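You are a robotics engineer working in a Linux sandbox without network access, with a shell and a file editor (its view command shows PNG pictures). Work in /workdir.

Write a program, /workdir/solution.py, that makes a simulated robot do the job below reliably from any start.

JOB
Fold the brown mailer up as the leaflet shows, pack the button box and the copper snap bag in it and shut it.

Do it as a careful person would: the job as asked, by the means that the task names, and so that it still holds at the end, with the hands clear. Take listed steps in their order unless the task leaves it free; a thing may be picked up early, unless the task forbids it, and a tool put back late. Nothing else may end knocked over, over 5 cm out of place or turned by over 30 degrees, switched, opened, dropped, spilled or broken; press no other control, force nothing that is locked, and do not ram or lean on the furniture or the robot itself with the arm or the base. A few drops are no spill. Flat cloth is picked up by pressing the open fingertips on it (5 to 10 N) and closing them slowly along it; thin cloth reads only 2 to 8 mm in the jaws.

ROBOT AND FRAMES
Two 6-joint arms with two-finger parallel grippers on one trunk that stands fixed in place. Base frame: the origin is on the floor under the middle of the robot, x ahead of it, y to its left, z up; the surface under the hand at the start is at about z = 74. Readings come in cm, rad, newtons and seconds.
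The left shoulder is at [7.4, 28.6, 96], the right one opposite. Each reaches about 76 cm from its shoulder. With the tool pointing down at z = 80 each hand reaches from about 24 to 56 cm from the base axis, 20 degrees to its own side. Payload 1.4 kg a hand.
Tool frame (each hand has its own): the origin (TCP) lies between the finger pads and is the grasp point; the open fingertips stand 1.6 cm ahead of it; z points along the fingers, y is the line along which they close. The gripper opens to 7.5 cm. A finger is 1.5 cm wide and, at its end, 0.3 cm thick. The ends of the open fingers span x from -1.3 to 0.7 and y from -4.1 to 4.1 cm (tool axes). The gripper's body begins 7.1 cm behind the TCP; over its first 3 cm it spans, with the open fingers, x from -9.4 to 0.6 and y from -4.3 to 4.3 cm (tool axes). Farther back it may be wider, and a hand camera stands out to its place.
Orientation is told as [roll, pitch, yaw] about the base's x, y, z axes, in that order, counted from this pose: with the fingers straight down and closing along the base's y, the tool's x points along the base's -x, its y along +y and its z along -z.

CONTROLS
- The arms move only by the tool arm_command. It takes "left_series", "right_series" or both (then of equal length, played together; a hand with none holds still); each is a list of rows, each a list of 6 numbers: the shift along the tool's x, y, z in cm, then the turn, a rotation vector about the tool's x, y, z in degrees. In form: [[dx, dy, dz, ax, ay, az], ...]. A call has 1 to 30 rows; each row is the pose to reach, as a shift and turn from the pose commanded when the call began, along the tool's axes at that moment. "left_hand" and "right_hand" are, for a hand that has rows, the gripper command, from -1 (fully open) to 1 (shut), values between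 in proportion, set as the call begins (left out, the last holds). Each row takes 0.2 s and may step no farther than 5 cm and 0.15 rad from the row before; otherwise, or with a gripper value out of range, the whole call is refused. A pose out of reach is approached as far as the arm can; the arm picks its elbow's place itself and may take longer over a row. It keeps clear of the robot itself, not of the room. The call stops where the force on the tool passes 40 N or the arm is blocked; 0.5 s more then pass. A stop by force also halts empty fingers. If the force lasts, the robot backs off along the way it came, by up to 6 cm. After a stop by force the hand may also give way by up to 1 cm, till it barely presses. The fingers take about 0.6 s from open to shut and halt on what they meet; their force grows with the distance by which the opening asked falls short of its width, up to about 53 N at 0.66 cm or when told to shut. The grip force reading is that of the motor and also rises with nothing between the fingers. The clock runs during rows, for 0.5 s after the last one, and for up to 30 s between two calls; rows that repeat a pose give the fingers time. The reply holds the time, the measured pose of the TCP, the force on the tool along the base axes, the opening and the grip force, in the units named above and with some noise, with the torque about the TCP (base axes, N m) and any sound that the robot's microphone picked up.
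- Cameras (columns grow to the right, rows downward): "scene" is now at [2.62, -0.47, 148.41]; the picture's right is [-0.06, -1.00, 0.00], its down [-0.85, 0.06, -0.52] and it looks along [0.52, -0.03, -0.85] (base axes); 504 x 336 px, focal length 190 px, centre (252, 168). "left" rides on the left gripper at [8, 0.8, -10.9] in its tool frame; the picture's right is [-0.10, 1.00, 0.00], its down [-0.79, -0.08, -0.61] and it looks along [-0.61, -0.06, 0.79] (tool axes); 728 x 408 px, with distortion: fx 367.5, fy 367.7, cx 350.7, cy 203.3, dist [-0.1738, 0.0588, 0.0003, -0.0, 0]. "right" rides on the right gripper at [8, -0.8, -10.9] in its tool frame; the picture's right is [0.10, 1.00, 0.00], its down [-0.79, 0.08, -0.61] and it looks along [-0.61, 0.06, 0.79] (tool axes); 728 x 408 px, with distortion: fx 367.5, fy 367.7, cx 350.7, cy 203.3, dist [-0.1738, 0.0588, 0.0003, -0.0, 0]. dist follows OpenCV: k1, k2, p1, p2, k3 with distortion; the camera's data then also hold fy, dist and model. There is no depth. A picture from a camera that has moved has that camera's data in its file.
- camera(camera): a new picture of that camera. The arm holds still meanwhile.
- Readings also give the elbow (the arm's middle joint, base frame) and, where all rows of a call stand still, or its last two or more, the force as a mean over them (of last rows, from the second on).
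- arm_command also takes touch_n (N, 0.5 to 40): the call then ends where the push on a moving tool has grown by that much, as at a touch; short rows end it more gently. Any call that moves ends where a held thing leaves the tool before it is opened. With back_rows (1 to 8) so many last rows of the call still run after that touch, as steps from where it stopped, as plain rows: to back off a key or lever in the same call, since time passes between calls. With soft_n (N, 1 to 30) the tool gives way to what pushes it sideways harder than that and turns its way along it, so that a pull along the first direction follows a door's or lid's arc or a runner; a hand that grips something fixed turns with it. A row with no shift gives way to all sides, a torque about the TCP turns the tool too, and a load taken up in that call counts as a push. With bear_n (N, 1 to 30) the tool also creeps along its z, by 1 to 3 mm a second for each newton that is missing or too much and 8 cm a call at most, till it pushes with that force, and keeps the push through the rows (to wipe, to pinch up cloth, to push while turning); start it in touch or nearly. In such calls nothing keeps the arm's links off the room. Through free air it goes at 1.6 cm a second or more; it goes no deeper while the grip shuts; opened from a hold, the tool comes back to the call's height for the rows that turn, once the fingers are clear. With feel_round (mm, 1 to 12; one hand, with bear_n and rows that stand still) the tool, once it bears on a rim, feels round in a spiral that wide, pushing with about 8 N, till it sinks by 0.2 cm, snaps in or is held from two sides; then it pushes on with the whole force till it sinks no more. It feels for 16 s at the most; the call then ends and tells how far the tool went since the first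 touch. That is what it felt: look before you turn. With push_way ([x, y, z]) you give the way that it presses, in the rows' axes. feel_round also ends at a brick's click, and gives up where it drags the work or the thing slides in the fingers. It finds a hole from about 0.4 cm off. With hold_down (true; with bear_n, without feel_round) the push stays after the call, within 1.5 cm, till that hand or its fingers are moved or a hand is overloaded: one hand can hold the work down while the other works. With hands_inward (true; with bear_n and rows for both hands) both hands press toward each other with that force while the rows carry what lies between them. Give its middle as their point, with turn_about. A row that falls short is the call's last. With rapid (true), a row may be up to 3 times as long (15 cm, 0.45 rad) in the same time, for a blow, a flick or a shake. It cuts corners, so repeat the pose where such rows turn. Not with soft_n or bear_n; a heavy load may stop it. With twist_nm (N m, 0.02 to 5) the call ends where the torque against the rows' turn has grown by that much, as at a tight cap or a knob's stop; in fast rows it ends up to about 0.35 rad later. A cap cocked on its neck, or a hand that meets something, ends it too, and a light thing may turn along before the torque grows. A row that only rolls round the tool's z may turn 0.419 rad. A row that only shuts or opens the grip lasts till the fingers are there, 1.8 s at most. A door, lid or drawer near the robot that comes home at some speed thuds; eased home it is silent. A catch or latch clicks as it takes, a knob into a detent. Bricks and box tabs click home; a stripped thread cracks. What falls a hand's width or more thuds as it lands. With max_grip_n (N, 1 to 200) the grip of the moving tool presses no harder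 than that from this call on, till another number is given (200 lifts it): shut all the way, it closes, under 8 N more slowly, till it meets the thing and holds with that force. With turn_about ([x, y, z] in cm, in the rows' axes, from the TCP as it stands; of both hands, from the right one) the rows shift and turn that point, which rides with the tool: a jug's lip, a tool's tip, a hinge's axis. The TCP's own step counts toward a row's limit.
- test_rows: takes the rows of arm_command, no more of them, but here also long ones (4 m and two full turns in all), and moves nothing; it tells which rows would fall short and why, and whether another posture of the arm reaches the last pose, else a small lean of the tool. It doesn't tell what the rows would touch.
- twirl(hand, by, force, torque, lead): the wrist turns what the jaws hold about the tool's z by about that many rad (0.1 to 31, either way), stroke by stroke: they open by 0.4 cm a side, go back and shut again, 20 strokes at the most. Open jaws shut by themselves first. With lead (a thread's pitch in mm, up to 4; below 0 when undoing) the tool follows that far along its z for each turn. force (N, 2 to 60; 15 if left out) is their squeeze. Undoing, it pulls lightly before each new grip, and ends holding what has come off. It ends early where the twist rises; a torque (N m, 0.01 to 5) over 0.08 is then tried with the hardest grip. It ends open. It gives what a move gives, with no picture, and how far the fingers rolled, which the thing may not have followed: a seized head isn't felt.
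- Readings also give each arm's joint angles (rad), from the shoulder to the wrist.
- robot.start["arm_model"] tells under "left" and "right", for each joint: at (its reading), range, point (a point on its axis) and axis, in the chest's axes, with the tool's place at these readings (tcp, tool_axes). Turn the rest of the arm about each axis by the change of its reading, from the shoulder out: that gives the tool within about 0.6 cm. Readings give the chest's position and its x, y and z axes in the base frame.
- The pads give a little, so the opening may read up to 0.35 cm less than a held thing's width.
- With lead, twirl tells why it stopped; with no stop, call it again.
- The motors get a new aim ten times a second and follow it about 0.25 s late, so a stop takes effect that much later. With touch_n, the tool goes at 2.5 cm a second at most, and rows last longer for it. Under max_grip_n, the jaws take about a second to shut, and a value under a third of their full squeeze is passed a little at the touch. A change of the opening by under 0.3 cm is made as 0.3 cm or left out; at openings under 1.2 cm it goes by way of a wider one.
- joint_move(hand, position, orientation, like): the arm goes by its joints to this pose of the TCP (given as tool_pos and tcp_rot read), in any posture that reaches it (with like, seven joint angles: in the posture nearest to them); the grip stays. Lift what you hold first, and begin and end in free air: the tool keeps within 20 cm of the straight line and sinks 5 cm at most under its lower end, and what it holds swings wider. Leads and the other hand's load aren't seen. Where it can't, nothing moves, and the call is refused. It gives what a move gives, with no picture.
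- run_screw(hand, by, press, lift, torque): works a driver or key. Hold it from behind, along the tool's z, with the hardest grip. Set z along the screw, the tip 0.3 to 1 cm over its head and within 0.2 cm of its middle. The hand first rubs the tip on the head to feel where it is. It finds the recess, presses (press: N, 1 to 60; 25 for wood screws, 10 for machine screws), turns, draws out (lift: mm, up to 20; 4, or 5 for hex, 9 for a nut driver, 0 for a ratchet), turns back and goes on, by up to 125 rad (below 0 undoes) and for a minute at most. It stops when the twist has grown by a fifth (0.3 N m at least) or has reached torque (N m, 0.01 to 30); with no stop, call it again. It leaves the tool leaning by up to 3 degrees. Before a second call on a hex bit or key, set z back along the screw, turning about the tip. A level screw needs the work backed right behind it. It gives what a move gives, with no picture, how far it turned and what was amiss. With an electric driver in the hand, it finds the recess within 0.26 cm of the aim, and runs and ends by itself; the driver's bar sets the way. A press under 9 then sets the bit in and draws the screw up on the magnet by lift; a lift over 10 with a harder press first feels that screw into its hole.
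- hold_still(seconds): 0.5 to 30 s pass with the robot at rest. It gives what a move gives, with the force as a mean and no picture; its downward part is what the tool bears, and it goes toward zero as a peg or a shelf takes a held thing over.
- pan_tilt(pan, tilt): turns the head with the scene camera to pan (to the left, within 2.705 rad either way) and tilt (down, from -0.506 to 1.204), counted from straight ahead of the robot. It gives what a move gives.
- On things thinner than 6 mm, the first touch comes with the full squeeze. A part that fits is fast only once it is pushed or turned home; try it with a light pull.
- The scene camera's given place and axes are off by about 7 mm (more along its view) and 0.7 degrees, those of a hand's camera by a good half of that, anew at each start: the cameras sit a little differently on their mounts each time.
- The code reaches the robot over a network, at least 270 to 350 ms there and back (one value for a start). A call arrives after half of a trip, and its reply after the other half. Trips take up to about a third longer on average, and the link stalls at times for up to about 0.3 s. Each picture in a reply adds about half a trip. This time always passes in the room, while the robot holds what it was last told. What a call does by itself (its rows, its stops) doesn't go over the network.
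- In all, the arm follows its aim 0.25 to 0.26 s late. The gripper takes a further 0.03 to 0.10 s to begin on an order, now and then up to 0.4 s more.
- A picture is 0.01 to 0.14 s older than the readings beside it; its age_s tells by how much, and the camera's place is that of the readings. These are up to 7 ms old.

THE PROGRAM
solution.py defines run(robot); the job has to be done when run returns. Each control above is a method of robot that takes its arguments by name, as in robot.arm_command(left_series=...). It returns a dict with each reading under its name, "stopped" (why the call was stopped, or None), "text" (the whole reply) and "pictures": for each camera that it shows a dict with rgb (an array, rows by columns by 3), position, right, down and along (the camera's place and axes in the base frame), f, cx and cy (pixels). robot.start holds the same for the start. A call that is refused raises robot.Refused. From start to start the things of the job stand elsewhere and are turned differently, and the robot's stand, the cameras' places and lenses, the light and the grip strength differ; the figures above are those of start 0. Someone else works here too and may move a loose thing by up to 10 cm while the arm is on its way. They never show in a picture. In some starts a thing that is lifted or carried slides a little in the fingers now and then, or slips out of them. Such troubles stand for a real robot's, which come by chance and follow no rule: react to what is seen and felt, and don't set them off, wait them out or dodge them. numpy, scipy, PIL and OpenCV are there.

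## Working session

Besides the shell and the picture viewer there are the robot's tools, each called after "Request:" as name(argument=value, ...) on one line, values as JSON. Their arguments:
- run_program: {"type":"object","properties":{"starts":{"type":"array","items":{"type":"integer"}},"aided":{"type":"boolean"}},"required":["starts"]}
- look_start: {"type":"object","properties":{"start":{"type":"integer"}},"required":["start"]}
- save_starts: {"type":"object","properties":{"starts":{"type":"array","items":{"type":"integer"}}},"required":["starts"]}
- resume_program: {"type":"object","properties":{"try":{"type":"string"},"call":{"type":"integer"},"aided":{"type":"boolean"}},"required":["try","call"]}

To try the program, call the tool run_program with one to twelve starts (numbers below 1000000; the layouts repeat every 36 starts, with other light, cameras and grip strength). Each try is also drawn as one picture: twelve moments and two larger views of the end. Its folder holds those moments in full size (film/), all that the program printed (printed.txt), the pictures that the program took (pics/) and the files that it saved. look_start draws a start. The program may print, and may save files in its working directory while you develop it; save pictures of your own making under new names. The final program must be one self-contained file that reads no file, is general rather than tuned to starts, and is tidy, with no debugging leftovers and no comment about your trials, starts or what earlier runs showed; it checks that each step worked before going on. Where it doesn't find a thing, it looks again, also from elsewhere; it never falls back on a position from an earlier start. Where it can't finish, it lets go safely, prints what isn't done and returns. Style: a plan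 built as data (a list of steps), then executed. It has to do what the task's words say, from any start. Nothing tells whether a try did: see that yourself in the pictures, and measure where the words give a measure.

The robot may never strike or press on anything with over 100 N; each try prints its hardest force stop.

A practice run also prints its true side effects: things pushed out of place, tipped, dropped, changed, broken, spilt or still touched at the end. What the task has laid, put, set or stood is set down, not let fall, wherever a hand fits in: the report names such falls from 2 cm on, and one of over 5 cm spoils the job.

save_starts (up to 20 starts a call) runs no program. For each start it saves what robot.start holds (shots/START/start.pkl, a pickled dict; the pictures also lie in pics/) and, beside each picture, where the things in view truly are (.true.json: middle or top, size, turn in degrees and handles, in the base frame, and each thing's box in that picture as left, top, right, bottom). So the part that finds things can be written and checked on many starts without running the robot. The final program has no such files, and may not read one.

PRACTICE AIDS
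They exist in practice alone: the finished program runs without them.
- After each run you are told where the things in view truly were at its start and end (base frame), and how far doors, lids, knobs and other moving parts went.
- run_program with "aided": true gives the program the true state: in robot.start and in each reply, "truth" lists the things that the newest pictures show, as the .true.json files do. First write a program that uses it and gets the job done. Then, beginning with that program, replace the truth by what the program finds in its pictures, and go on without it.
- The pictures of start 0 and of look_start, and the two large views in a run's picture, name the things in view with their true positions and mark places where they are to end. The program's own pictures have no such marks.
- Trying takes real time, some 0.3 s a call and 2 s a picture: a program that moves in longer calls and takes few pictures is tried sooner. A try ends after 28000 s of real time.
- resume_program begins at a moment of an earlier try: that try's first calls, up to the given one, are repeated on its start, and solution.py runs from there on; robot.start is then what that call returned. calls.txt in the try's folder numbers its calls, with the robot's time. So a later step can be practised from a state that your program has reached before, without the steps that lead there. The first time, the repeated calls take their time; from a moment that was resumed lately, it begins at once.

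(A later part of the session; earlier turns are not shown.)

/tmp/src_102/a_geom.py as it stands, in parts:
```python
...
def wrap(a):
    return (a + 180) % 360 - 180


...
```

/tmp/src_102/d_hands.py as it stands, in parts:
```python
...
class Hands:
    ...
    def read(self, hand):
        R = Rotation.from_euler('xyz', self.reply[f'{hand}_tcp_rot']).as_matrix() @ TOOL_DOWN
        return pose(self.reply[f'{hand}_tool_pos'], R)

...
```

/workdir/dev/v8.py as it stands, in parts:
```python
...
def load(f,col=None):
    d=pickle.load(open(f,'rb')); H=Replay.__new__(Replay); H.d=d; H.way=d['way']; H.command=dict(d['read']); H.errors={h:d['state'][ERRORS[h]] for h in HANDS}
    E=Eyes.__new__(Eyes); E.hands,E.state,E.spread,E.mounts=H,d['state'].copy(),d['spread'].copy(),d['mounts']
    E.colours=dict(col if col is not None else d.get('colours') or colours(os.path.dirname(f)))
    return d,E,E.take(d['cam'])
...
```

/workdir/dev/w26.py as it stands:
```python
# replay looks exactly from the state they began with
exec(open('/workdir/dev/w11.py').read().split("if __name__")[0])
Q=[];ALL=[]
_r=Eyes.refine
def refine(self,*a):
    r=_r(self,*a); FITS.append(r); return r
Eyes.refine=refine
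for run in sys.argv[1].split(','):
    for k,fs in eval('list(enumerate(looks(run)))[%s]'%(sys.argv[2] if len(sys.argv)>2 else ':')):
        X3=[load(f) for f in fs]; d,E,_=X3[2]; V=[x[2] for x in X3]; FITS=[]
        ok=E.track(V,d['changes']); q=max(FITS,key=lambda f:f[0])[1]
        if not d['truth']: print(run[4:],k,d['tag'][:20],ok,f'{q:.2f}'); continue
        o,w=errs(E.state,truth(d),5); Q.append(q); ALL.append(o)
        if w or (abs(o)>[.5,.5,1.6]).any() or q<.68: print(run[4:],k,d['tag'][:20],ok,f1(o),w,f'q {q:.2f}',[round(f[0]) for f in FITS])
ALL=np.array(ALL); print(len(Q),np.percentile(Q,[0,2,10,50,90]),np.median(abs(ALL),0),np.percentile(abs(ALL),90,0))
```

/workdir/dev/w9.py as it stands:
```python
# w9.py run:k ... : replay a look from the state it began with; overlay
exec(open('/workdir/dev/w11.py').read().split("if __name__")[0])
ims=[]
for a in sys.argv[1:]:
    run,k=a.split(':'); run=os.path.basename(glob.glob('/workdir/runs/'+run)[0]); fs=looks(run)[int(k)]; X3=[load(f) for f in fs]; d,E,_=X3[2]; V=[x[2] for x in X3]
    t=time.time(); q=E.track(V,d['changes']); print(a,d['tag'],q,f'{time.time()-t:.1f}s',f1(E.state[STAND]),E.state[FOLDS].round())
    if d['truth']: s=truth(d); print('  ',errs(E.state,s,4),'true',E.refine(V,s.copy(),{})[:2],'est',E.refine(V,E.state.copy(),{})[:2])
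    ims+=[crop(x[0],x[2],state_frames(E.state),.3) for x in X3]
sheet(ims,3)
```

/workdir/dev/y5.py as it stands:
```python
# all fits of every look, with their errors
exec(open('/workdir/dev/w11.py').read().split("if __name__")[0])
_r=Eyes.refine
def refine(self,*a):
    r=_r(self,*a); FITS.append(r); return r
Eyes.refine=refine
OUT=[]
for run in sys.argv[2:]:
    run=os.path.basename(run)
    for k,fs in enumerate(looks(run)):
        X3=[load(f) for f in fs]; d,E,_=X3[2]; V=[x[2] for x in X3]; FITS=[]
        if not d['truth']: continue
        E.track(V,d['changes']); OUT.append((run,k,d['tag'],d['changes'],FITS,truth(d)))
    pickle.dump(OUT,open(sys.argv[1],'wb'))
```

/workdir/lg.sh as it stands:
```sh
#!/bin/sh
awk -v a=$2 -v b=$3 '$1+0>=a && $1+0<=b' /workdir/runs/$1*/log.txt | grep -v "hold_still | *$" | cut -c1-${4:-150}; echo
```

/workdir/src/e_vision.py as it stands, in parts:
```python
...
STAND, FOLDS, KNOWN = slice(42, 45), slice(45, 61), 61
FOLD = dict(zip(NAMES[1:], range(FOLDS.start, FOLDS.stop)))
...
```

Request:
resume_program(try="104_start208", call=103, aided=true)

```text
start 208: the program ran to its end; ended at 511 s after 98 calls; force stops 0; side effects: none; picture: runs/106_start208/film.png
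truly, at the start (base frame, cm): brown mailer middle [44.7, -17.5, 74.1], turned -40.0 degrees; button box middle [46.7, -45.9, 74.9], turned -160.0 degrees; brown mailer inside top [45.0, -17.2, 74.3], turned -40.0 degrees; copper snap bag middle [49.4, 28.2, 74.9], turned 15.0 degrees; knurled mast rod middle [36.5, -61.0, 81.0], turned -90.0 degrees; plain mast rod middle [36.5, -66.5, 81.0], turned -90.0 degrees; peg block middle [36.5, -66.0, 75.2], turned -90.0 degrees; teal thread cone middle [46.5, -59.2, 79.6], turned 120.0 degrees; black thumb nut middle [36.5, -71.5, 76.1], turned -90.0 degrees; orange thread cone middle [46.5, -68.5, 79.6], turned -20.0 degrees; purple thread cone middle [56.0, -59.2, 79.6], turned 50.0 degrees; brown mailer front wall middle [39.5, -23.8, 74.1], turned to 0.0 degrees (shut 90.0, open 0.0); brown mailer right front ear middle [47.8, -30.6, 74.1], turned to -0.0 degrees (shut 90.0, open 0.0)
truly, at the end (base frame, cm): brown mailer middle [42.8, -0.5, 74.1], turned -91.0 degrees; button box middle [46.7, -45.9, 74.9], turned -160.0 degrees; brown mailer inside top [43.2, -0.5, 74.3], turned -91.0 degrees; copper snap bag middle [55.7, 27.7, 75.0]; brown mailer right lid wing middle [49.9, -10.5, 85.0], turned to 1.3 degrees (shut 90.0, open 0.0); brown mailer left lid wing middle [50.1, 9.4, 85.0], turned to 1.4 degrees (shut 90.0, open 0.0); brown mailer right front ear middle [39.7, -9.1, 77.1], turned to 84.7 degrees (shut 90.0, open 0.0); brown mailer left front ear middle [40.0, 8.3, 77.1], turned to 84.2 degrees (shut 90.0, open 0.0); brown mailer tuck flap middle [51.3, -0.6, 92.5], turned to 15.1 degrees (shut 90.0, open 0.0); brown mailer right inner wall middle [42.6, -19.0, 74.2], turned to 0.0 degrees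 (shut 90.0, open 0.0); brown mailer right wall top middle [42.6, -15.7, 74.2], turned to 0.0 degrees (shut 90.0, open 0.0); brown mailer left inner wall middle [43.1, 18.1, 74.2], turned to -0.0 degrees (shut 90.0, open 0.0); brown mailer right back ear middle [46.0, -9.2, 77.3], turned to 84.5 degrees (shut 90.0, open 0.0); brown mailer left wall top middle [43.1, 14.8, 74.2], turned to -0.0 degrees (shut 90.0, open 0.0); brown mailer right outer wall middle [42.7, -12.4, 74.2], turned to 0.0 degrees (shut 90.0, open 0.0); brown mailer left back ear middle [46.3, 8.5, 77.3], turned to 77.9 degrees (shut 90.0, open 0.0)
truly, parts that move: brown mailer front wall turns from 90 (shut) to 0 (open) degrees: 0 at the start, 0 to 153.9 on the way, 88.5 at the end; brown mailer right front ear turns from 90 (shut) to 0 (open) degrees: -0 at the start, -44.9 to 145.6 on the way, 84.7 at the end; brown mailer left front ear turns from 90 (shut) to 0 (open) degrees: -0 at the start, -43.2 to 144.8 on the way, 84.2 at the end; brown mailer left outer wall turns from 90 (shut) to 0 (open) degrees: -0 at the start, -0 to 0.5 on the way, 0.2 at the end; brown mailer right outer wall turns from 90 (shut) to 0 (open) degrees: -0 at the start, -0 to 0.3 on the way, 0 at the end; brown mailer left wall top turns from 90 (shut) to 0 (open) degrees: -0 at the start, -0 to -0 on the way, -0 at the end; brown mailer right wall top turns from 90 (shut) to 0 (open) degrees: -0 at the start, -0 to 0.1 on the way, 0 at the end; brown mailer left lid wing turns from 90 (shut) to 0 (open) degrees: 0 at the start, -1.6 to 1.5 on the way, 1.4 at the end
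last: [201] fold right ears in: 85 84 off 0.0,-0.0,0.0   t=511
```

```bash
cd /workdir; cat runs/105_start180/steps.txt runs/106_start208/steps.txt | cut -c1-150; ./lg.sh 105_start180 175 186 150; ./lg.sh 106_start208 104 114 190; ls -la /tmp/fits*; cat /tmp/y5?.txt
```

```text
[192] fold left ears in: 84 78 off -0.0,0.0,-0.1  
[215] fold right ears in: 84 84 off -0.0,-0.0,-0.4  
[116] fold front and back wa: 89 86 -11 -14 -11 -14 off 0.2,0.0,0.2 {'fr': -33, 'Lfrea': 5, 'Rfrea': 11} 
[129] fold front and back wa: 92 87 -14 -22 -14 -23 off 0.3,0.1,-0.3  
[142] turn box to face robot:  off 0.0,0.1,-0.2  
[155] turn box to face robot:  off -0.0,-0.1,-0.4  
[178] fold left ears in: 84 78 off 0.1,-0.1,-0.5  
[201] fold right ears in: 85 84 off 0.0,-0.0,0.0  
175 416 r13 15.9,6.1,13.4 e0.2,0.0,0.0 g3.6 F6 | fr=89 ba=86 tu=16 Lto=1 Lbaea=2 Lfrea=84 Rou=1 Rbaea=-11 Rfrea=-10 M=43.3,-0.0,-90.0 box=40.3,-39.7,7
176 418 r6 6.3,5.8,10.4 e0.0,0.0,0.4 g3.6 F3 |  
177 419 r3 6.3,5.7,10.2 e-0.0,-0.1,0.2 g0.2 F2 | ba=87 li=3 M=43.6,-0.0,-91.0 
178 421 r2 6.3,5.8,10.3 e-0.0,0.0,0.3 g0.2 F10 |  
179 424 l14 -14.4,8.4,7.0 e-0.1,-0.1,-0.0 g0.0 F2 |  
180 426 l5 -11.6,7.4,2.3 e0.1,-0.2,-0.1 g0.0 F6 | Lbaea=4 
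181 429 l10 -7.0,3.1,2.1 e-1.1,0.3,-0.3 g0.0 F9 | Lbaea=133 Lwi=-3 M=43.8,-0.0,-91.0 
183 438 l8 -15.1,1.8,4.9 e-0.1,-0.2,-0.1 g0.0 F3 | Lbaea=78 Lwi=-1 M=43.7,-0.0,-91.0 
184 439 r2 6.2,5.8,10.2 e-0.1,0.1,0.2 g0.2 F1 | M=43.9,0.2,-91.0 
185 440 r2 6.2,5.8,10.2 e-0.1,0.1,0.2 g3.0 F2 | ba=86 li=1 M=43.8,0.2,-91.0 
186 442 r4 14.8,5.8,13.0 e0.1,-0.0,-0.1 g3.0 F7 |  

104 256 l12 0.0,14.1,5.0 e0.0,0.1,0.0 g0.0 F4 r12 -2.7,-14.0,6.7 e-0.4,0.0,-0.3 g0.0 F1 | fr=89 ba=87 tu=15 Lbaea=-11 Lfrea=-14 Rbaea=-11 Rfrea=-14 M=40.3,-6.6,-3.0 box=46.6,-45.6,74.9,-160.
105 260 l17 -0.2,1.4,4.3 e-0.2,-0.2,0.2 g0.0 F8 r17 -2.5,-1.8,3.9 e-0.2,0.2,0.2 g0.0 F5 | fr=136 ba=134 li=-1 M=40.4,-6.7,-4.0 
106 262 l3 -0.4,0.5,3.6 e-0.4,-0.6,0.4 g0.0 F20 | fr=137 ba=144 li=-17 Lbaea=-16 Rbaea=-16 M=40.4,-6.8,-4.0 
107 271 hold_still | fr=138 ba=146 li=-20 Lbaea=-24 Rbaea=-24 
108 272 l3 -0.4,0.4,3.6 e-0.4,-0.7,0.4 g0.0 F24 r3 -2.8,-1.6,3.6 e-0.5,-0.1,0.7 g0.0 F15 | fr=139 li=-16 
109 281 hold_still | fr=140 Lbaea=-23 Rbaea=-23 
110 283 l5 -0.2,0.8,3.6 e-0.2,-0.3,0.4 g0.0 F4 r5 -2.7,-1.6,3.5 e-0.4,-0.1,0.6 g0.0 F3 | ba=143 li=-8 Lbaea=-21 Rbaea=-21 
111 286 l13 -0.1,13.9,8.8 e-0.1,-0.1,-0.2 g0.0 F3 r13 -0.1,-13.9,8.9 e-0.1,0.1,-0.1 g0.0 F4 | fr=89 ba=86 Lbaea=-11 Rbaea=-11 M=40.4,-6.6,-4.0 
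112 289 l10 -10.2,24.9,26.1 e-0.0,0.1,-0.0 g0.0 F5 r10 -8.5,-12.3,26.1 e-0.2,-0.1,-0.0 g0.0 F5 |  

-rw-r--r-- 1 agent agent 1194300 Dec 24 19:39 /tmp/fitsA.pkl
-rw-r--r-- 1 agent agent 1262108 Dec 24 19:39 /tmp/fitsB.pkl
```

```bash
cd /workdir && pgrep -f y5.py; cat > dev/y6.py <<'EOF'
exec(open('/workdir/dev/w11.py').read().split("if __name__")[0])
OUT=sum([pickle.load(open(f,'rb')) for f in sys.argv[1:]],[]); print(len(OUT))
def bad(s,t,ch):
    d=np.abs(s-t); idx=[FOLD[k] for k in (ch or {}) if not(k=='tuck' and ch[k]==89) and 'top' not in k and 'inner' not in k]
    return max([d[i] for i in idx]+[d[STAND][0]*8,d[STAND][1]*8,abs(wrap(d[STAND][2]))*2.5])
A=[];B=[]
for run,k,tag,ch,F,t in OUT:
    if 'start163' in run and k>9: continue
    e=[bad(f[2],t,ch) for f in F]; best=int(np.argmax([f[0] for f in F]))
    line=f"{run[:3]}_{run[9:]}:{k} {tag[:18]} "+' '.join(f'{f[0]:.0f}/{f[1]:.2f}/{x:.0f}' for f,x in zip(F[:5],e))
    wrong=[f[0] for f,x in zip(F[1:],e[1:]) if x>7]
    if e[0]<=6 and wrong: A.append((max(wrong)-F[0][0],line))
    if e[0]>7 and min(e)<=6: B.append((max(f[0] for f,x in zip(F,e) if x<=6)-F[0][0],line))
    if min(e)>6: print('none right',line)
print('hoped right, a wrong one near'); [print(f'{a:.0f}',l) for a,l in sorted(A)[::-1][:10]]
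print('hoped wrong, right one better by',len(B)); [print(f'{a:.0f}',l) for a,l in sorted(B)[:12]]
EOF
python3 dev/y6.py /tmp/fitsA.pkl /tmp/fitsB.pkl; python3 dev/w26.py 106_start208 0:1; python3 dev/w9.py 106_start208:0
```

```text
795
none right 104_183:0 survey 2060/0.89/7 2060/0.89/7 2060/0.89/7
none right 104_191:0 survey 2255/0.89/9 2255/0.89/9 2255/0.89/9
none right 104_200:3 lift the tuck flap 2420/0.89/8 2415/0.88/7 2420/0.89/10 2415/0.88/7 2420/0.89/10
none right 104_208:6 fold the front and 435/0.22/78 601/0.25/68 565/0.23/67 1026/0.30/32 1022/0.30/33
none right 104_208:7 fold the front and 679/0.26/76 932/0.24/70 888/0.27/71 1101/0.27/27 1093/0.27/28
none right 099_52:0 survey 2612/0.92/6 2612/0.92/6 2612/0.92/6
none right 099_58:0 survey 2310/0.94/7 2310/0.94/7 2310/0.94/7
none right 102_167:0 survey 2131/0.93/7 2131/0.93/7 2131/0.93/7
none right 102_170:0 survey 2482/0.92/10 2482/0.92/10 2482/0.92/10
none right 102_171:0 survey 2404/0.84/8 2405/0.84/8 2405/0.84/8
none right 100_81:0 survey 2269/0.88/8 2269/0.88/8 2269/0.88/8
none right 100_83:0 survey 2272/0.89/10 2272/0.89/10 2272/0.89/10
hoped right, a wrong one near
203 099_77:20 shut the lid 669/0.70/5 872/0.91/8 845/0.89/3 872/0.91/8 857/0.90/2
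176 102_177:20 shut the lid 742/0.74/6 918/0.92/12 894/0.92/2 918/0.92/12 888/0.91/2
110 102_167:21 shut the lid 769/0.74/5 879/0.85/19 963/0.96/3 879/0.85/19 898/0.87/3
101 099_58:21 shut the lid 821/0.80/5 920/0.90/4 922/0.93/23 915/0.90/8 917/0.90/7
98 104_199:19 shut the lid 521/0.76/4 650/0.90/6 618/0.88/27 642/0.91/4 302/0.48/40
96 099_52:20 shut the lid 798/0.82/2 894/0.93/8 775/0.79/3 894/0.93/8 775/0.79/3
60 100_80:6 fold the front and 1372/0.70/3 1453/0.79/2 1432/0.76/11 1453/0.79/2 606/0.18/100
41 102_164:22 press the lid home 910/0.90/2 946/0.92/7 951/0.93/10 946/0.92/7 951/0.93/10
41 102_159:23 press the lid home 920/0.89/2 951/0.92/7 961/0.92/28 971/0.94/2 950/0.91/26
35 102_170:5 fold the front and 1542/0.84/2 1583/0.88/2 1583/0.88/2 1583/0.88/2 1577/0.88/10
hoped wrong, right one better by 34
34 102_167:25 press the lid home 905/0.90/10 890/0.87/18 939/0.93/1 890/0.87/18 939/0.93/1
44 102_167:26 press the lid home 910/0.90/9 954/0.95/2 940/0.93/2 954/0.95/2 940/0.93/2
50 102_167:24 press the lid home 895/0.89/9 945/0.95/3 872/0.85/19 945/0.95/3 872/0.85/19
56 102_167:27 press the lid home 881/0.86/9 882/0.85/18 937/0.93/1 882/0.85/18 937/0.93/1
64 102_167:23 press the lid home 897/0.89/9 947/0.95/2 961/0.97/3 947/0.95/2 961/0.97/3
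65 102_167:22 press the lid home 893/0.89/10 947/0.94/2 958/0.96/3 947/0.94/2 958/0.96/3
67 104_180:12 fold the left ears 1751/0.83/81 1818/0.87/1 1818/0.87/1 1818/0.87/1 1818/0.87/1
84 104_180:11 fold the left ears 1739/0.82/82 1823/0.87/2 1822/0.87/2 1823/0.87/2 1822/0.87/2
85 104_180:13 fold the left ears 1722/0.81/81 1807/0.87/1 1801/0.86/1 1807/0.87/1 1801/0.86/1
94 102_175:6 fold the front and 1436/0.75/8 1529/0.90/2 1529/0.89/2 1528/0.90/2 1504/0.86/18
105 104_180:10 fold the left ears 1705/0.79/83 1810/0.87/1 1754/0.83/92 1810/0.87/1 1754/0.83/92
206 104_198:19 shut the lid 695/0.72/7 900/0.94/3 866/0.91/3 900/0.94/3 886/0.94/4
start208 0 fold the front and b True 0.2,0.0,0.2 {'fr': -33, 'Rfrea': 11} q 0.79 [1540, 1558, 1453, 1558, 1453]
1 [0.79 0.79 0.79 0.79 0.79] [0.23 0.01 0.18] [0.23 0.01 0.18]
106_start208:0 fold the front and back walls up True 3.8s 40.6,-6.6,-3.8 [ 56.  85.  -6.  16.   0.  -0.   0. -10.  -9.  -0.  -0.  -0.   1. -10.  -3.   1.]
   (array([0.23, 0.01, 0.18]), {'fr': -33, 'Rfrea': 11}) true (np.float64(1558.980431111394), np.float64(0.8249075215782984)) est (np.float64(1559.8903013617423), np.float64(0.7872340425531915))
```

View /workdir/v/a.png

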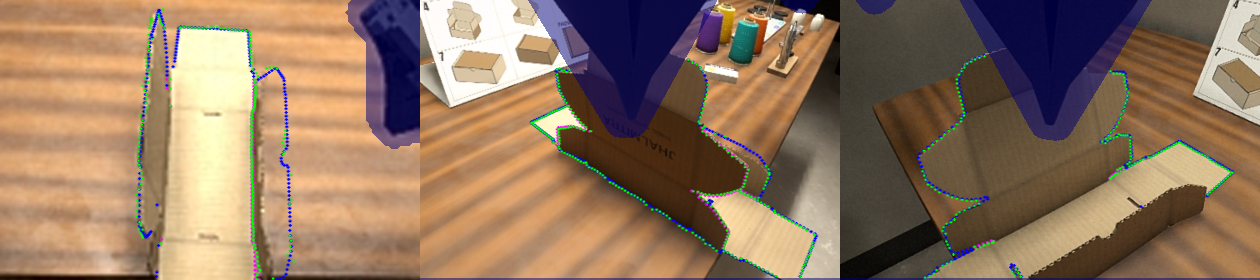

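```bash
cd /workdir && cat dev/w24.py; python3 dev/w24.py 106_start208:0
```

```text
exec(open('/workdir/dev/w11.py').read().split("if __name__")[0])
ims=[]
for a in sys.argv[1:]:
    run,k=a.split(':'); run=os.path.basename(glob.glob('/workdir/runs/'+run)[0]); fs=looks(run)[int(k)]; X3=[load(f) for f in fs]; d,E,_=X3[2]; s=truth(d); fr=state_frames(s)
    for dd,_,v in X3:
        dd['pic']=dict(dd['pic'],rgb=np.uint8(np.dstack([127+127*v.card]*3))); ims.append(crop(dd,v,fr))
sheet(ims,3,k=.8)
```

View /workdir/v/a.png

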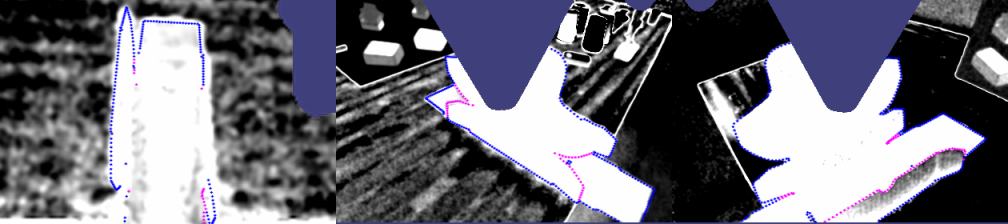

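```bash
cd /workdir && OMP_NUM_THREADS=1 python3 dev/y5.py /tmp/fitsC.pkl runs/106_start208 runs/105_start180 runs/103_start163; cat > dev/y7.py <<'EOF'
exec(open('/workdir/dev/y6.py').read().split("A=[]")[0])
OUT=[o for o in OUT if not('102_start163' in o[0] and o[1]>9) and o[2]!='survey' and not('104_start208' in o[0] and o[1]>5)]
E=[[bad(f[2],t,ch) for f in F] for run,k,tag,ch,F,t in OUT]
for name,key in {'now':lambda f,i:f[0],'bonus20':lambda f,i:f[0]+20*(i==0),'K500':lambda f,i:f[0]+500*f[1],'K1000':lambda f,i:f[0]+1000*f[1],'K2000':lambda f,i:f[0]+2000*f[1],'share':lambda f,i:f[1],'prod':lambda f,i:f[0]*f[1],
   'prod+15':lambda f,i:f[0]*f[1]+15*(i==0),'prod+30':lambda f,i:f[0]*f[1]+30*(i==0),'prod2':lambda f,i:f[0]*f[1]**2}.items():
    res=[]
    for (run,k,tag,ch,F,t),e in zip(OUT,E):
        i=max(range(len(F)),key=lambda i:key(F[i],i)); res.append((e[i],f'{run[:3]}_{run[9:]}:{k}{tag[:9]}={e[i]:.0f}'))
    r=np.array([x for x,_ in res]); print(name,f'mean {r.mean():.2f} >5:{(r>5).sum()} >8:{(r>8).sum()}',*[s for x,s in sorted(res)[::-1][:6] if x>7])
    if name in('now','prod'):
        m=[]
        for (run,k,tag,ch,F,t),e in zip(OUT,E):
            g=[key(f,i) for i,f in enumerate(F) if e[i]<=6]; w=[key(f,i) for i,f in enumerate(F) if e[i]>9]
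            if g and w: m.append((max(g)-max(w),f'{run[:3]}_{run[9:]}:{k}{tag[:9]}'))
        print('    margins',*[f'{s}={x:.0f}' for x,s in sorted(m)[:12]])
EOF
python3 dev/y7.py /tmp/fits[ABC].pkl
```

```text
808
now mean 1.83 >5:18 >8:12 106_208:0fold the =33 102_161:20shut the =31 102_162:24press the=29 099_58:21shut the =23 104_208:5fold the =13 102_177:20shut the =12
    margins 102_164:22press the=-41 102_177:20shut the =-24 106_208:0fold the =-18 102_161:20shut the =-16 102_162:24press the=-15 104_208:5fold the =-7 099_52:6fold the =-4 099_58:21shut the =-2 099_74:5fold the =5 104_199:5fold the =6 102_170:5fold the =6 104_184:5fold the =6
bonus20 mean 1.78 >5:15 >8:7 102_161:20shut the =31 099_58:21shut the =23 102_177:20shut the =12 102_164:22press the=10 099_52:20shut the =8 104_200:3lift the =8
K500 mean 1.82 >5:17 >8:12 106_208:0fold the =33 102_161:20shut the =31 102_162:24press the=29 099_58:21shut the =23 102_177:20shut the =12 102_164:22press the=10
K1000 mean 1.78 >5:16 >8:11 102_161:20shut the =31 102_162:24press the=29 099_58:21shut the =23 102_177:20shut the =12 102_164:22press the=10 099_52:6fold the =10
K2000 mean 1.77 >5:15 >8:11 102_161:20shut the =31 102_162:24press the=29 099_58:21shut the =23 102_177:20shut the =12 102_164:22press the=10 099_52:6fold the =10
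share mean 1.77 >5:13 >8:11 102_161:20shut the =31 102_162:24press the=29 099_58:21shut the =23 102_177:20shut the =12 102_164:22press the=10 099_52:6fold the =10
prod mean 1.78 >5:16 >8:11 102_161:20shut the =31 102_162:24press the=29 099_58:21shut the =23 102_177:20shut the =12 102_164:22press the=10 099_52:6fold the =10
    margins 102_164:22press the=-67 099_58:21shut the =-26 102_162:24press the=-23 102_177:20shut the =-23 102_161:20shut the =-22 099_52:6fold the =-18 102_170:5fold the =6 104_199:5fold the =11 104_184:5fold the =14 099_74:5fold the =14 106_208:0fold the =19 104_192:21press the=21
prod+15 mean 1.81 >5:17 >8:10 102_161:20shut the =31 102_162:24press the=29 099_58:21shut the =23 102_177:20shut the =12 102_164:22press the=10 099_52:6fold the =10
prod+30 mean 1.77 >5:14 >8:7 102_161:20shut the =31 099_58:21shut the =23 102_177:20shut the =12 102_164:22press the=10 099_52:20shut the =8 104_200:3lift the =8
prod2 mean 1.78 >5:16 >8:11 102_161:20shut the =31 102_162:24press the=29 099_58:21shut the =23 102_177:20shut the =12 102_164:22press the=10 099_52:6fold the =10
```

```bash
cd /workdir; wc -l src/*.py; cat mk.sh; grep -n "def track" -A75 src/e_vision.py
```

```text
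  116 src/a_geom.py
  187 src/b_arm.py
   72 src/c_mailer.py
  101 src/d_hands.py
  373 src/e_vision.py
   94 src/f_items.py
  194 src/g_job.py
  124 src/h_place.py
  194 src/i_walls.py
  145 src/j_pack.py
  110 src/k_lid.py
  100 src/l_plan.py
  131 src/z_dev.py
 1941 total
#!/bin/sh
# mk.sh [lines to append]: development build
cd /workdir; cat src/[a-z]_*.py > solution.py; for l in "$@"; do echo "$l" >> solution.py; done; python3 -m pyflakes solution.py 2>/dev/null | grep -v redefinition | head; python3 -c "exec(open('solution.py').read())"
358:    def track(self, views, changes):
359-        """Follow the mailer, given the angles that some folds should have now; False if it is not made out."""
360-        hoped, ranges = self.state.copy(), {}
361-        for name, angle in changes.items():
362-            i, least = FOLD[name], -58 if 'ear' in name else -10
363-            hoped[i], ranges[i] = angle, (least, max(angle, self.state[i]) + 25)
364-        guesses = [hoped, self.state][:1 + bool(changes)]
365-        fits = [self.refine(views, hoped, ranges)]
366-        for reach, turn, loose in ((10.5, 24, ranges), (21, 180, dict.fromkeys(FOLD.values(), (-10, 130)))):
367-            starts = guesses + [self.search(views, guess, reach, turn) for guess in guesses]
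368-            fits += [self.refine(views, self.climb(views, start, loose), loose) for start in starts]
369-            _, share, state = max(fits, key=lambda fit: fit[0])
370-            if share > MADE_OUT:
371-                self.state = state
372-                return True
373-        return False
```

```bash
cd /workdir; cat src/e_vision.py
```

```text
# ---------------------------------------------------------------------------------------- pictures

def make_marks():
    """Points along the panels' edges and round the two slots: owner, point, way out of the card."""
    slots = [np.array([(8 * s, -1.1), (8 * s, 1.1), (8.41 * s, 1.1), (8.41 * s, -1.1)][::s]) for s in (1, -1)]
    owners, points, outward = [], [], []
    for owner, loop in [*enumerate(OUTLINES), *((0, slot) for slot in slots)]:
        for a, b in zip(loop, np.roll(loop, -1, 0)):
            count = max(1, round(np.linalg.norm(b - a) / 0.5))
            owners += [owner] * count
            points += [[*(a + (b - a) * (k + 0.5) / count), 0] for k in range(count)]
            outward += [cross([*unit(b - a), 0], UP)] * count
    return np.array(owners), np.array(points), np.array(outward)


MARK_OWNER, MARKS, MARK_OUT = make_marks()
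CORNER_OWNER = np.repeat(np.arange(len(NAMES)), [len(outline) for outline in OUTLINES])
CORNERS = np.pad(np.vstack(OUTLINES), [(0, 0), (0, 1)])
MARK_IN_SLOT = (MARK_OWNER == 0) & (np.abs(MARKS[:, :2]) < [8.6, 2]).all(1)


def first_panel(frames, eye, points):
    """The panel that the ray to each point meets first (-1: none), and at what share of the way."""
    found, share = np.full(len(points), -1), np.full(len(points), np.inf)
    for i, F in enumerate(frames):
        start, rays = (eye - F[:3, 3]) @ F[:3, :3], (points - eye) @ F[:3, :3]
        t = (np.sign(start[2]) * CARD / 2 - start[2]) / (rays[:, 2] + 1e-12)
        hits = start[:2] + t[:, None] * rays[:, :2]
        k = np.flatnonzero((t > 0) & (t < share) & (hits > OUTLINES[i].min(0)).all(1)
                           & (hits < OUTLINES[i].max(0)).all(1))
        k = k[inside(OUTLINES[i], hits[k])]
        found[k], share[k] = i, t[k]
    return found, share


def camera_pose(picture):
    return pose(picture['position'], frame(picture['along'], np.asarray(picture['right'])))


class Sheet:
    """A level grid over the table, on which pictures are laid out as if seen from above."""

    def __init__(self, middle, half, scale, height=0.):
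        self.corner, self.scale, self.z = np.asarray(middle[:2]) - half, scale, TABLE + height
        self.shape = tuple((2 * scale * np.broadcast_to(half, 2)).astype(int) + 1)
        self.points = self.at(grid(*map(np.arange, self.shape)))

    def at(self, cells):
        return np.c_[self.corner + np.atleast_2d(cells) / self.scale, np.full(len(np.atleast_2d(cells)), self.z)]


class View:
    """A picture.  Hue, the log of green over red, is low on the table, higher on card, highest on grey.

    Of the two tones, which shade hardly changes, one is higher on wood than on card, the other on grey.
    """

    def __init__(self, camera, picture):
        self.camera, self.given = camera, camera_pose(picture)
        self.focal = np.array([picture['f'], picture.get('fy', picture['f'])])
        self.centre, self.distortion = np.array([picture['cx'], picture['cy']]), picture.get('dist', (0, 0))
        rgb = picture['rgb'].astype(np.float32) + 5
        red, green, blue = np.moveaxis(rgb, 2, 0)
        red[:] = np.where(red > 254, np.maximum(red, green * (green / blue)**0.65), red)    # mend burnt-out red
        rgb = gaussian_filter(rgb, (0.7, 0.7, 0))
        soft = np.log(gaussian_filter(rgb, (0.8, 0.8, 0)))
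        self.light, self.hue, self.blue = np.log(rgb[..., 1]), soft[..., 1] - soft[..., 0], soft[..., 2] - soft[..., 0]
        self.free = np.pad(np.ones(np.array(self.hue.shape) - 4, np.float32), 2)
        self.tones = np.stack([self.blue - 3.2 * self.hue + 0.09 * soft[..., 1], self.hue - 0.06 * soft[..., 1]])
        self.C, self.table_hue, self.card = self.given, None, None

    def project(self, points):
        seen = (points - self.C[:3, 3]) @ self.C[:3, :3]
        flat = seen[:, :2] / np.maximum(seen[:, 2:], 0.01)
        flat /= np.maximum(1, np.linalg.norm(flat, axis=1, keepdims=True) / 2)
        r2 = (flat**2).sum(1, keepdims=True)
        return flat * (1 + self.distortion[0] * r2 + self.distortion[1] * r2**2) * self.focal + self.centre

    @staticmethod
    def sample(image, pixels):
        return map_coordinates(image, [pixels[..., 1], pixels[..., 0]], order=1)

    def hide(self, parts, rim):
        """Leave out what these convex parts cover, and a rim of so many pixels."""
        for part in parts:
            part = part[(part - self.C[:3, 3]) @ self.C[:3, 2] > 2]
            if len(part) > 2:
                hull = cv2.convexHull(self.project(part).astype(np.int32))
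                cv2.fillConvexPoly(self.free, hull, 0)
                cv2.polylines(self.free, [hull], True, 0, 2 * rim + 1)

    def lay(self, sheet, *images):
        pixels = self.project(sheet.points)
        return [self.sample(image, pixels).reshape(sheet.shape) for image in images]

    def learn_colours(self, middle):
        """Split the brown round a point into table and card; gives the table's hue and the card's tones."""
        hue, blue, free, *tones = self.lay(Sheet(middle, 30, 2), self.hue, self.blue, self.free, *self.tones)
        brown = (free > 0.5) & (blue < -0.25) & (hue > -0.55) & (hue < -0.06)
        if brown.sum() < 200:
            raise Trouble('the table is not in view')
        table, card = np.percentile(hue[brown], [10, 90])
        for _ in range(4):
            table, card = (np.median(hue[brown & (s * (hue - (table + card) / 2) >= 0)]) for s in (-1, 1))
        return table, np.array([np.median(tone[brown & (np.abs(hue - card) < 0.02)]) for tone in tones])

    def use_colours(self, table_hue, card_tones):
        """Mark the card with 1, other things with -1 and the arms with 0.

        Upright card in the shade is lit by the table and takes its tone, but it is much darker.
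        """
        wood, grey = self.tones - card_tones[:, None, None]
        table = (wood > 0.15) & (grey < 0) & (self.free > 0.5)
        dark = np.median(self.light[table] if table.any() else 0) - 0.55 - gaussian_filter(self.light, 0.8)
        self.table_hue = table_hue
        likeness = np.minimum(np.maximum(0.12 - np.abs(wood), dark / 3), 0.07 - grey)
        self.card = np.clip(likeness / 0.04, -1, 1) * self.free

    def cover(self, frames):
        """By how many square cm the card within the mailer's outline outweighs other things."""
        corners = (self.project(place_points(frames, CORNER_OWNER, CORNERS)) * 16).astype(np.int32)
        mask = np.zeros(self.card.shape, np.uint8)
        for i in range(len(NAMES)):
            cv2.fillPoly(mask, [corners[CORNER_OWNER == i]], 1, shift=4)
        scale = np.linalg.norm(frames[0, :3, 3] - self.C[:3, 3]) / self.focal[0]
        return cv2.mean(self.card, mask)[0] * cv2.countNonZero(mask) * scale**2

    def seek(self, M, reach, turns, pull=0.):
        """The pose near M at which the flat blank's outline covers most card."""
        small, large = Sheet(M[:3, 3], 30, 2), Sheet(M[:3, 3], 30 + reach, 2)
        card, shifts = self.lay(large, self.card)[0], Sheet([0, 0], reach, 2).points * [1, 1, 0]
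        options = []
        for turn in turns:
            turned, shape = M @ pose(0 * UP, rot(UP, turn)), np.zeros(small.shape, np.float32)
            corners = (apply(turned, CORNERS)[:, :2] - small.corner)[:, ::-1] * small.scale * 16
            for i in range(len(NAMES)):
                cv2.fillPoly(shape, [corners[CORNER_OWNER == i].astype(np.int32)], 1, shift=4)
            scores = cv2.matchTemplate(card, shape, cv2.TM_CCORR).ravel() - pull * ((shifts**2).sum(1) + turn**2 / 9)
            options.append((scores.max(), pose(shifts[scores.argmax()]) @ turned))
        return max(options, key=lambda option: option[0])[1]

    def edges(self, frames, among=slice(None)):
        """The marks that should show: owner, point, pixel, normal in the picture, whether card is behind."""
        eye = self.C[:3, 3]
        facing = np.einsum('ij,ij->i', frames[:, :3, 2], eye - frames[:, :3, 3])
        k = np.arange(len(MARKS))[among]
        local = MARKS[k] + np.outer(np.sign(facing[MARK_OWNER[k]]), UP) * CARD / 2
        points = place_points(frames, MARK_OWNER[k], local)
        pixels = self.project(points)
        ok = (self.sample(self.free, pixels) > 0.5) & (
            np.abs(facing[MARK_OWNER[k]]) > 0.17 * np.linalg.norm(points - eye, axis=1))
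        k, local, points, pixels = k[ok], local[ok], points[ok], pixels[ok]
        owners = MARK_OWNER[k]
        out, up = np.einsum('nij,nj->ni', frames[owners, :3, :3], MARK_OUT[k]), frames[owners, :3, 2]
        along = self.project(points + 0.05 * np.cross(up, out)) - pixels
        normals = along[:, ::-1] * [1, -1] / np.linalg.norm(along, axis=1, keepdims=True)
        spread = ((self.project(points + 0.05 * out) - pixels) * normals).sum(1, keepdims=True) / 0.05
        normals *= np.sign(spread)
        aside = out * np.clip(2.5 / np.abs(spread), 0.2, 2)
        front = first_panel(frames, eye, points - aside)[0]
        behind, share = first_panel(frames, eye, points + aside)
        alike = np.abs(np.einsum('ij,ij->i', up, frames[behind, :3, 2])) > 0.9
        ok = (front == owners) & (first_panel(frames, eye, points - 0.1 * out)[0] == owners) & np.where(
            MARK_IN_SLOT[k], np.abs(spread[:, 0]) > 7, (behind < 0) | ((share > 0.97) & ~alike))
        return owners[ok], local[ok], pixels[ok], normals[ok], ((behind >= 0) & ~MARK_IN_SLOT[k])[ok]

    def contrast(self, pixels, normals, on_card):
        """How much like an edge of the card the picture is at these pixels."""
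        step = self.sample(self.light, pixels - normals) - self.sample(self.light, pixels + normals)
        inner, outer = (self.sample(self.card, pixels + k * normals) for k in (-2.5, 2.5))
        tint = np.abs(self.sample(self.tones[0], pixels - normals) - self.sample(self.tones[0], pixels + normals))
        ok = (inner > -0.5) & (on_card | (outer < inner - 0.3))
        return ok * (self.sample(self.free, pixels) > 0.5) * (np.abs(step) + np.where(on_card, 0, tint))

    def match(self, frames, reach):
        """Marks with an edge within reach (cm): owner, point, pixel of the edge, normal, reach in pixels."""
        owners, local, pixels, normals, on_card = self.edges(frames)
        distance = np.linalg.norm(place_points(frames, owners, local) - self.C[:3, 3], axis=1)
        span = np.maximum(reach * self.focal[0] / distance, 2)
        ticks = np.linspace(-1, 1, 2 * int(span.max(initial=2) * 1.5) + 1)
        offsets = span[:, None] * ticks
        contrast = self.contrast(pixels[:, None] + offsets[..., None] * normals[:, None], normals[:, None],
                                 on_card[:, None])
        before, here, after = contrast[:, :-2], contrast[:, 1:-1], contrast[:, 2:]
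        worth = np.minimum(here, 0.2) * (here >= before) * (here >= after) * (1 - ticks[1:-1]**2 / 2)
        k = np.arange(len(owners)), worth.argmax(1)
        between = (before[k] - after[k]) / (before[k] - 2 * here[k] + after[k] - 1e-9) / 2
        offset = offsets[:, 1:-1][k] + np.clip(between, -0.5, 0.5) * span * (ticks[1] - ticks[0])
        ok = worth[k] > 0.03
        self.found, self.expected = ok.sum(), len(ok)
        return owners[ok], local[ok], (pixels + offset[:, None] * normals)[ok], normals[ok], span[ok]


# -------------------------------------------------------------------------- the state of the world

ERRORS = {'left': slice(0, 18), 'right': slice(18, 36), 'scene': slice(36, 42)}
STAND, FOLDS, KNOWN = slice(42, 45), slice(45, 61), 61
FOLD = dict(zip(NAMES[1:], range(FOLDS.start, FOLDS.stop)))
ROLLED = 75     # a side wall springs back from this angle unless it has clicked home
LOCKED = {hand: [FOLD[name] for name in FOLD if name in ('front', 'back') or hand in name and 'wing' not in name]
          for hand in HANDS}
MADE_OUT = 0.6      # the share of the mailer's edges that a fit has to find
ARM_SPREAD = [1, 1, 1, 2, 2, 2, 0.8, 0.5, 0.4, 0.4, 0.8, 0.6, 0.25, 0.25, 0.6, 0.2, 0.2, 0.2]
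SCENE_SPREAD = [0.7, 0.7, 1.2, 0.7, 0.7, 0.7]
JITTER = np.array([0.06, 0.06, 0.06, 0.12, 0.12, 0.12])


def state_frames(state):
    return on_table(*state[STAND]) @ panel_frames(dict(zip(NAMES[1:], state[FOLDS])))


class Eyes:
    """Fits the mailer's pose and folds, and the errors of the arms and cameras, to pictures."""

    def __init__(self, hands):
        pictures = hands.robot.start['pictures']
        self.hands = hands
        self.mounts = {hand: inverse(hands.read(hand)) @ camera_pose(pictures[hand]) for hand in HANDS}
        self.forget()

    def forget(self):
        self.state, self.colours = np.zeros(KNOWN), {}
        self.spread = np.diag(np.square(2 * ARM_SPREAD + SCENE_SPREAD + [1] * 19))

    def place(self, view, errors):
        if view.camera == 'scene':
            return view.given @ twist(errors)
        mount = self.mounts[view.camera]
        q = joints_for(view.camera, view.given @ inverse(mount))[0]
        return true_pose(view.camera, q, view.way, errors) @ mount @ twist(errors[12:])

    def take(self, camera):
        view = View(camera, self.hands.call('camera', camera=camera)['pictures'][camera])
        view.way, view.C = self.hands.way.get(camera), None
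        view.C = self.place(view, self.state[ERRORS[camera]])
        for hand in HANDS:
            parts = arm_parts(hand, self.hands.true(hand), self.hands.gap(hand))
            view.hide(parts[:3] if hand == camera else parts, 3 if camera == 'scene' else 12)
        if camera in self.colours:
            view.use_colours(*self.colours[camera])
        return view

    def misfit(self, view, state, jitter, matches):
        """Distances of the marks from their edges, and their derivatives by the state and by the jitter."""
        owners, local, pixels, normals, _ = matches
        errors, frames = state[ERRORS[view.camera]], state_frames(state)
        C = self.place(view, errors)
        view.C = C @ twist(jitter)
        points = place_points(frames, owners, local)
        here = view.project(points)
        slope = np.column_stack([((view.project(points + 1e-3 * e) - here) * normals).sum(1) / 1e-3
                                 for e in (X, Y, UP)])
        turning = lambda centre: np.radians(np.cross(points - centre, slope))
        by_jitter = -np.c_[slope @ C[:3, :3], turning(C[:3, 3]) @ C[:3, :3]]
        by_state = np.zeros((len(points), KNOWN))
        by_state[:, ERRORS[view.camera]] = by_jitter @ np.column_stack(
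            [untwist(inverse(C) @ self.place(view, errors + 1e-3 * e)) / 1e-3 for e in np.eye(len(errors))])
        by_state[:, STAND] = np.c_[slope[:, :2], turning(frames[0, :3, 3])[:, 2]]
        for i, F in enumerate(frames[1:], 1):
            by_state[:, FOLDS.start + i - 1] = CARRIES[i, owners] * (
                turning(apply(F, CREASE_POINT[i])) @ F[:3, :3] @ CREASE_AXIS[i])
        return ((here - pixels) * normals).sum(1), by_state, by_jitter

    def fit(self, views, state, spread, reaches, hints=()):
        """The likeliest state, with its spread; hints are first matches for each view."""
        mean = np.r_[state, np.zeros(6 * len(views))]
        known = block_diag(np.linalg.inv(spread), *[np.diag(JITTER**-2)] * len(views))
        x, jitters = mean.copy(), [slice(KNOWN + 6 * k, KNOWN + 6 * k + 6) for k in range(len(views))]
        for reach in [None] * bool(hints) + list(reaches):
            matches = [view.match(state_frames(x), reach) for view in views] if reach else hints
            for _ in range(2):
                curve, slope = known.copy(), known @ (x - mean)
                for view, jitter, match in zip(views, jitters, matches):
                    J = np.zeros((len(match[0]), len(x)))
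                    distance, J[:, :KNOWN], J[:, jitter] = self.misfit(view, x, x[jitter], match)
                    weight = 1 / (1 + (3 * distance / match[-1])**2) / 1.5**2
                    curve += J.T @ (weight[:, None] * J)
                    slope += J.T @ (weight * distance)
                x = x - np.linalg.solve(curve, slope)
            for view, jitter in zip(views, jitters):
                view.C = self.place(view, x[ERRORS[view.camera]]) @ twist(x[jitter])
        return x[:KNOWN], np.linalg.inv(curve)[:KNOWN, :KNOWN]

    def find_blank(self, view):
        """Begin with the flat blank, wherever it lies in the head's view; False if it is not made out."""
        view.use_colours(*view.learn_colours([45, 0]))
        M = view.seek(on_table(45, 0, 0), 30, range(0, 360, 6))
        self.state[STAND] = *M[:2, 3], yaw_of(M)
        self.spread[STAND, STAND], self.spread[FOLDS, FOLDS] = np.diag([9, 9, 36]), 0.01 * np.eye(len(NAMES) - 1)
        return self.calibrate(view)

    def calibrate(self, view):
        """Learn from one view of the flat blank; False if its edges were not made out."""
        M = on_table(*self.state[STAND])
        colours = self.colours.get(view.camera) or view.learn_colours(apply(M, [0, 6, 0]))
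        view.use_colours(*colours)
        seeming = view.seek(M, 9, range(-12, 13, 2), pull=1)
        owners, local, pixels, normals, _ = view.edges(seeming @ panel_frames({}))
        hint = owners, local, pixels, normals, np.full(len(owners), 200)
        state, spread = self.fit([view], self.state, self.spread, (1.6, 1, 0.6, 0.35, 0.2), [hint])
        if view.found < max(50, 0.55 * view.expected):
            return False
        self.state, self.spread = state, spread
        self.colours[view.camera] = colours
        for hand in HANDS:
            self.hands.errors[hand] = state[ERRORS[hand]]
            self.hands.goal[hand] = Aim(self.hands.true(hand))
        return True

    @staticmethod
    def search(views, guess, reach, turn):
        """The guess, moved to where the mailer's points fall on most card in all views."""
        points = place_points(panel_frames(dict(zip(NAMES[1:], guess[FOLDS]))), SKIN_OWNER[::17], SKIN[::17])
        shifts = grid(*[np.arange(-reach, reach + 1, 1.5)] * 2, [0])
        options = []
        for stand in guess[STAND] + np.outer(range(-turn, turn + 1, 6), UP):
            cloud = (apply(on_table(*stand), points) + shifts[:, None]).reshape(-1, 3)
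            scores = sum(view.sample(view.card, view.project(cloud)).reshape(len(shifts), -1).mean(1) for view in views)
            options.append((scores.max(), *(stand + shifts[scores.argmax()])))
        return np.r_[guess[:STAND.start], max(options)[1:], guess[FOLDS]]

    @staticmethod
    def climb(views, guess, ranges):
        """From a guess, the pose and folds at which the mailer's outline covers most card in all views."""
        def worth(state):
            frames = state_frames(state)
            return sum(view.cover(frames) for view in views) - 0.15 * np.abs(state - guess)[FOLDS].sum()

        state = guess
        for size in (1, 0.4):
            scans = [(i, state[i] + size * step * np.arange(-2, 3))
                     for i, step in enumerate((0.5, 0.5, 1.5), STAND.start)]
            scans += [(i, np.arange(*span, 8) if size == 1 else np.clip(state[i] + np.arange(-9, 10, 3), *span))
                      for i, span in ranges.items()]
            for i, values in scans:
                state = max([state] + [np.where(np.arange(KNOWN) == i, value, state) for value in values], key=worth)
        return state

    def refine(self, views, state, loose):
        """Fit pose and folds to the edges; gives the fit's worth, its share of edges found, and the state."""
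        doubts, state = np.where(np.isin(range(KNOWN), list(loose)), 5, 2.), state.copy()
        for hand in HANDS:
            doubts[FOLD[f'{hand} top']] = 0.01
            if state[FOLD[f'{hand} outer']] > ROLLED:
                state[LOCKED[hand]], doubts[LOCKED[hand]] = 89.5, 0.01
        spread = block_diag(self.spread[:STAND.start, :STAND.start], np.diag(doubts[STAND.start:]**2))
        cameras = [view.C for view in views]
        fitted = self.fit(views, state, spread, (1, 0.6, 0.35, 0.25))[0]
        cover = sum(view.cover(state_frames(fitted)) for view in views)
        found, expected = np.sum([(view.found, view.expected) for view in views], axis=0)
        for view, C in zip(views, cameras):
            view.C = C
        state[STAND.start:] = fitted[STAND.start:]
        return cover + found - 0.7 * expected, found / max(expected, 1), state

    def track(self, views, changes):
        """Follow the mailer, given the angles that some folds should have now; False if it is not made out."""
        hoped, ranges = self.state.copy(), {}
        for name, angle in changes.items():
            i, least = FOLD[name], -58 if 'ear' in name else -10
            hoped[i], ranges[i] = angle, (least, max(angle, self.state[i]) + 25)
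        guesses = [hoped, self.state][:1 + bool(changes)]
        fits = [self.refine(views, hoped, ranges)]
        for reach, turn, loose in ((10.5, 24, ranges), (21, 180, dict.fromkeys(FOLD.values(), (-10, 130)))):
            starts = guesses + [self.search(views, guess, reach, turn) for guess in guesses]
            fits += [self.refine(views, self.climb(views, start, loose), loose) for start in starts]
            _, share, state = max(fits, key=lambda fit: fit[0])
            if share > MADE_OUT:
                self.state = state
                return True
        return False
```

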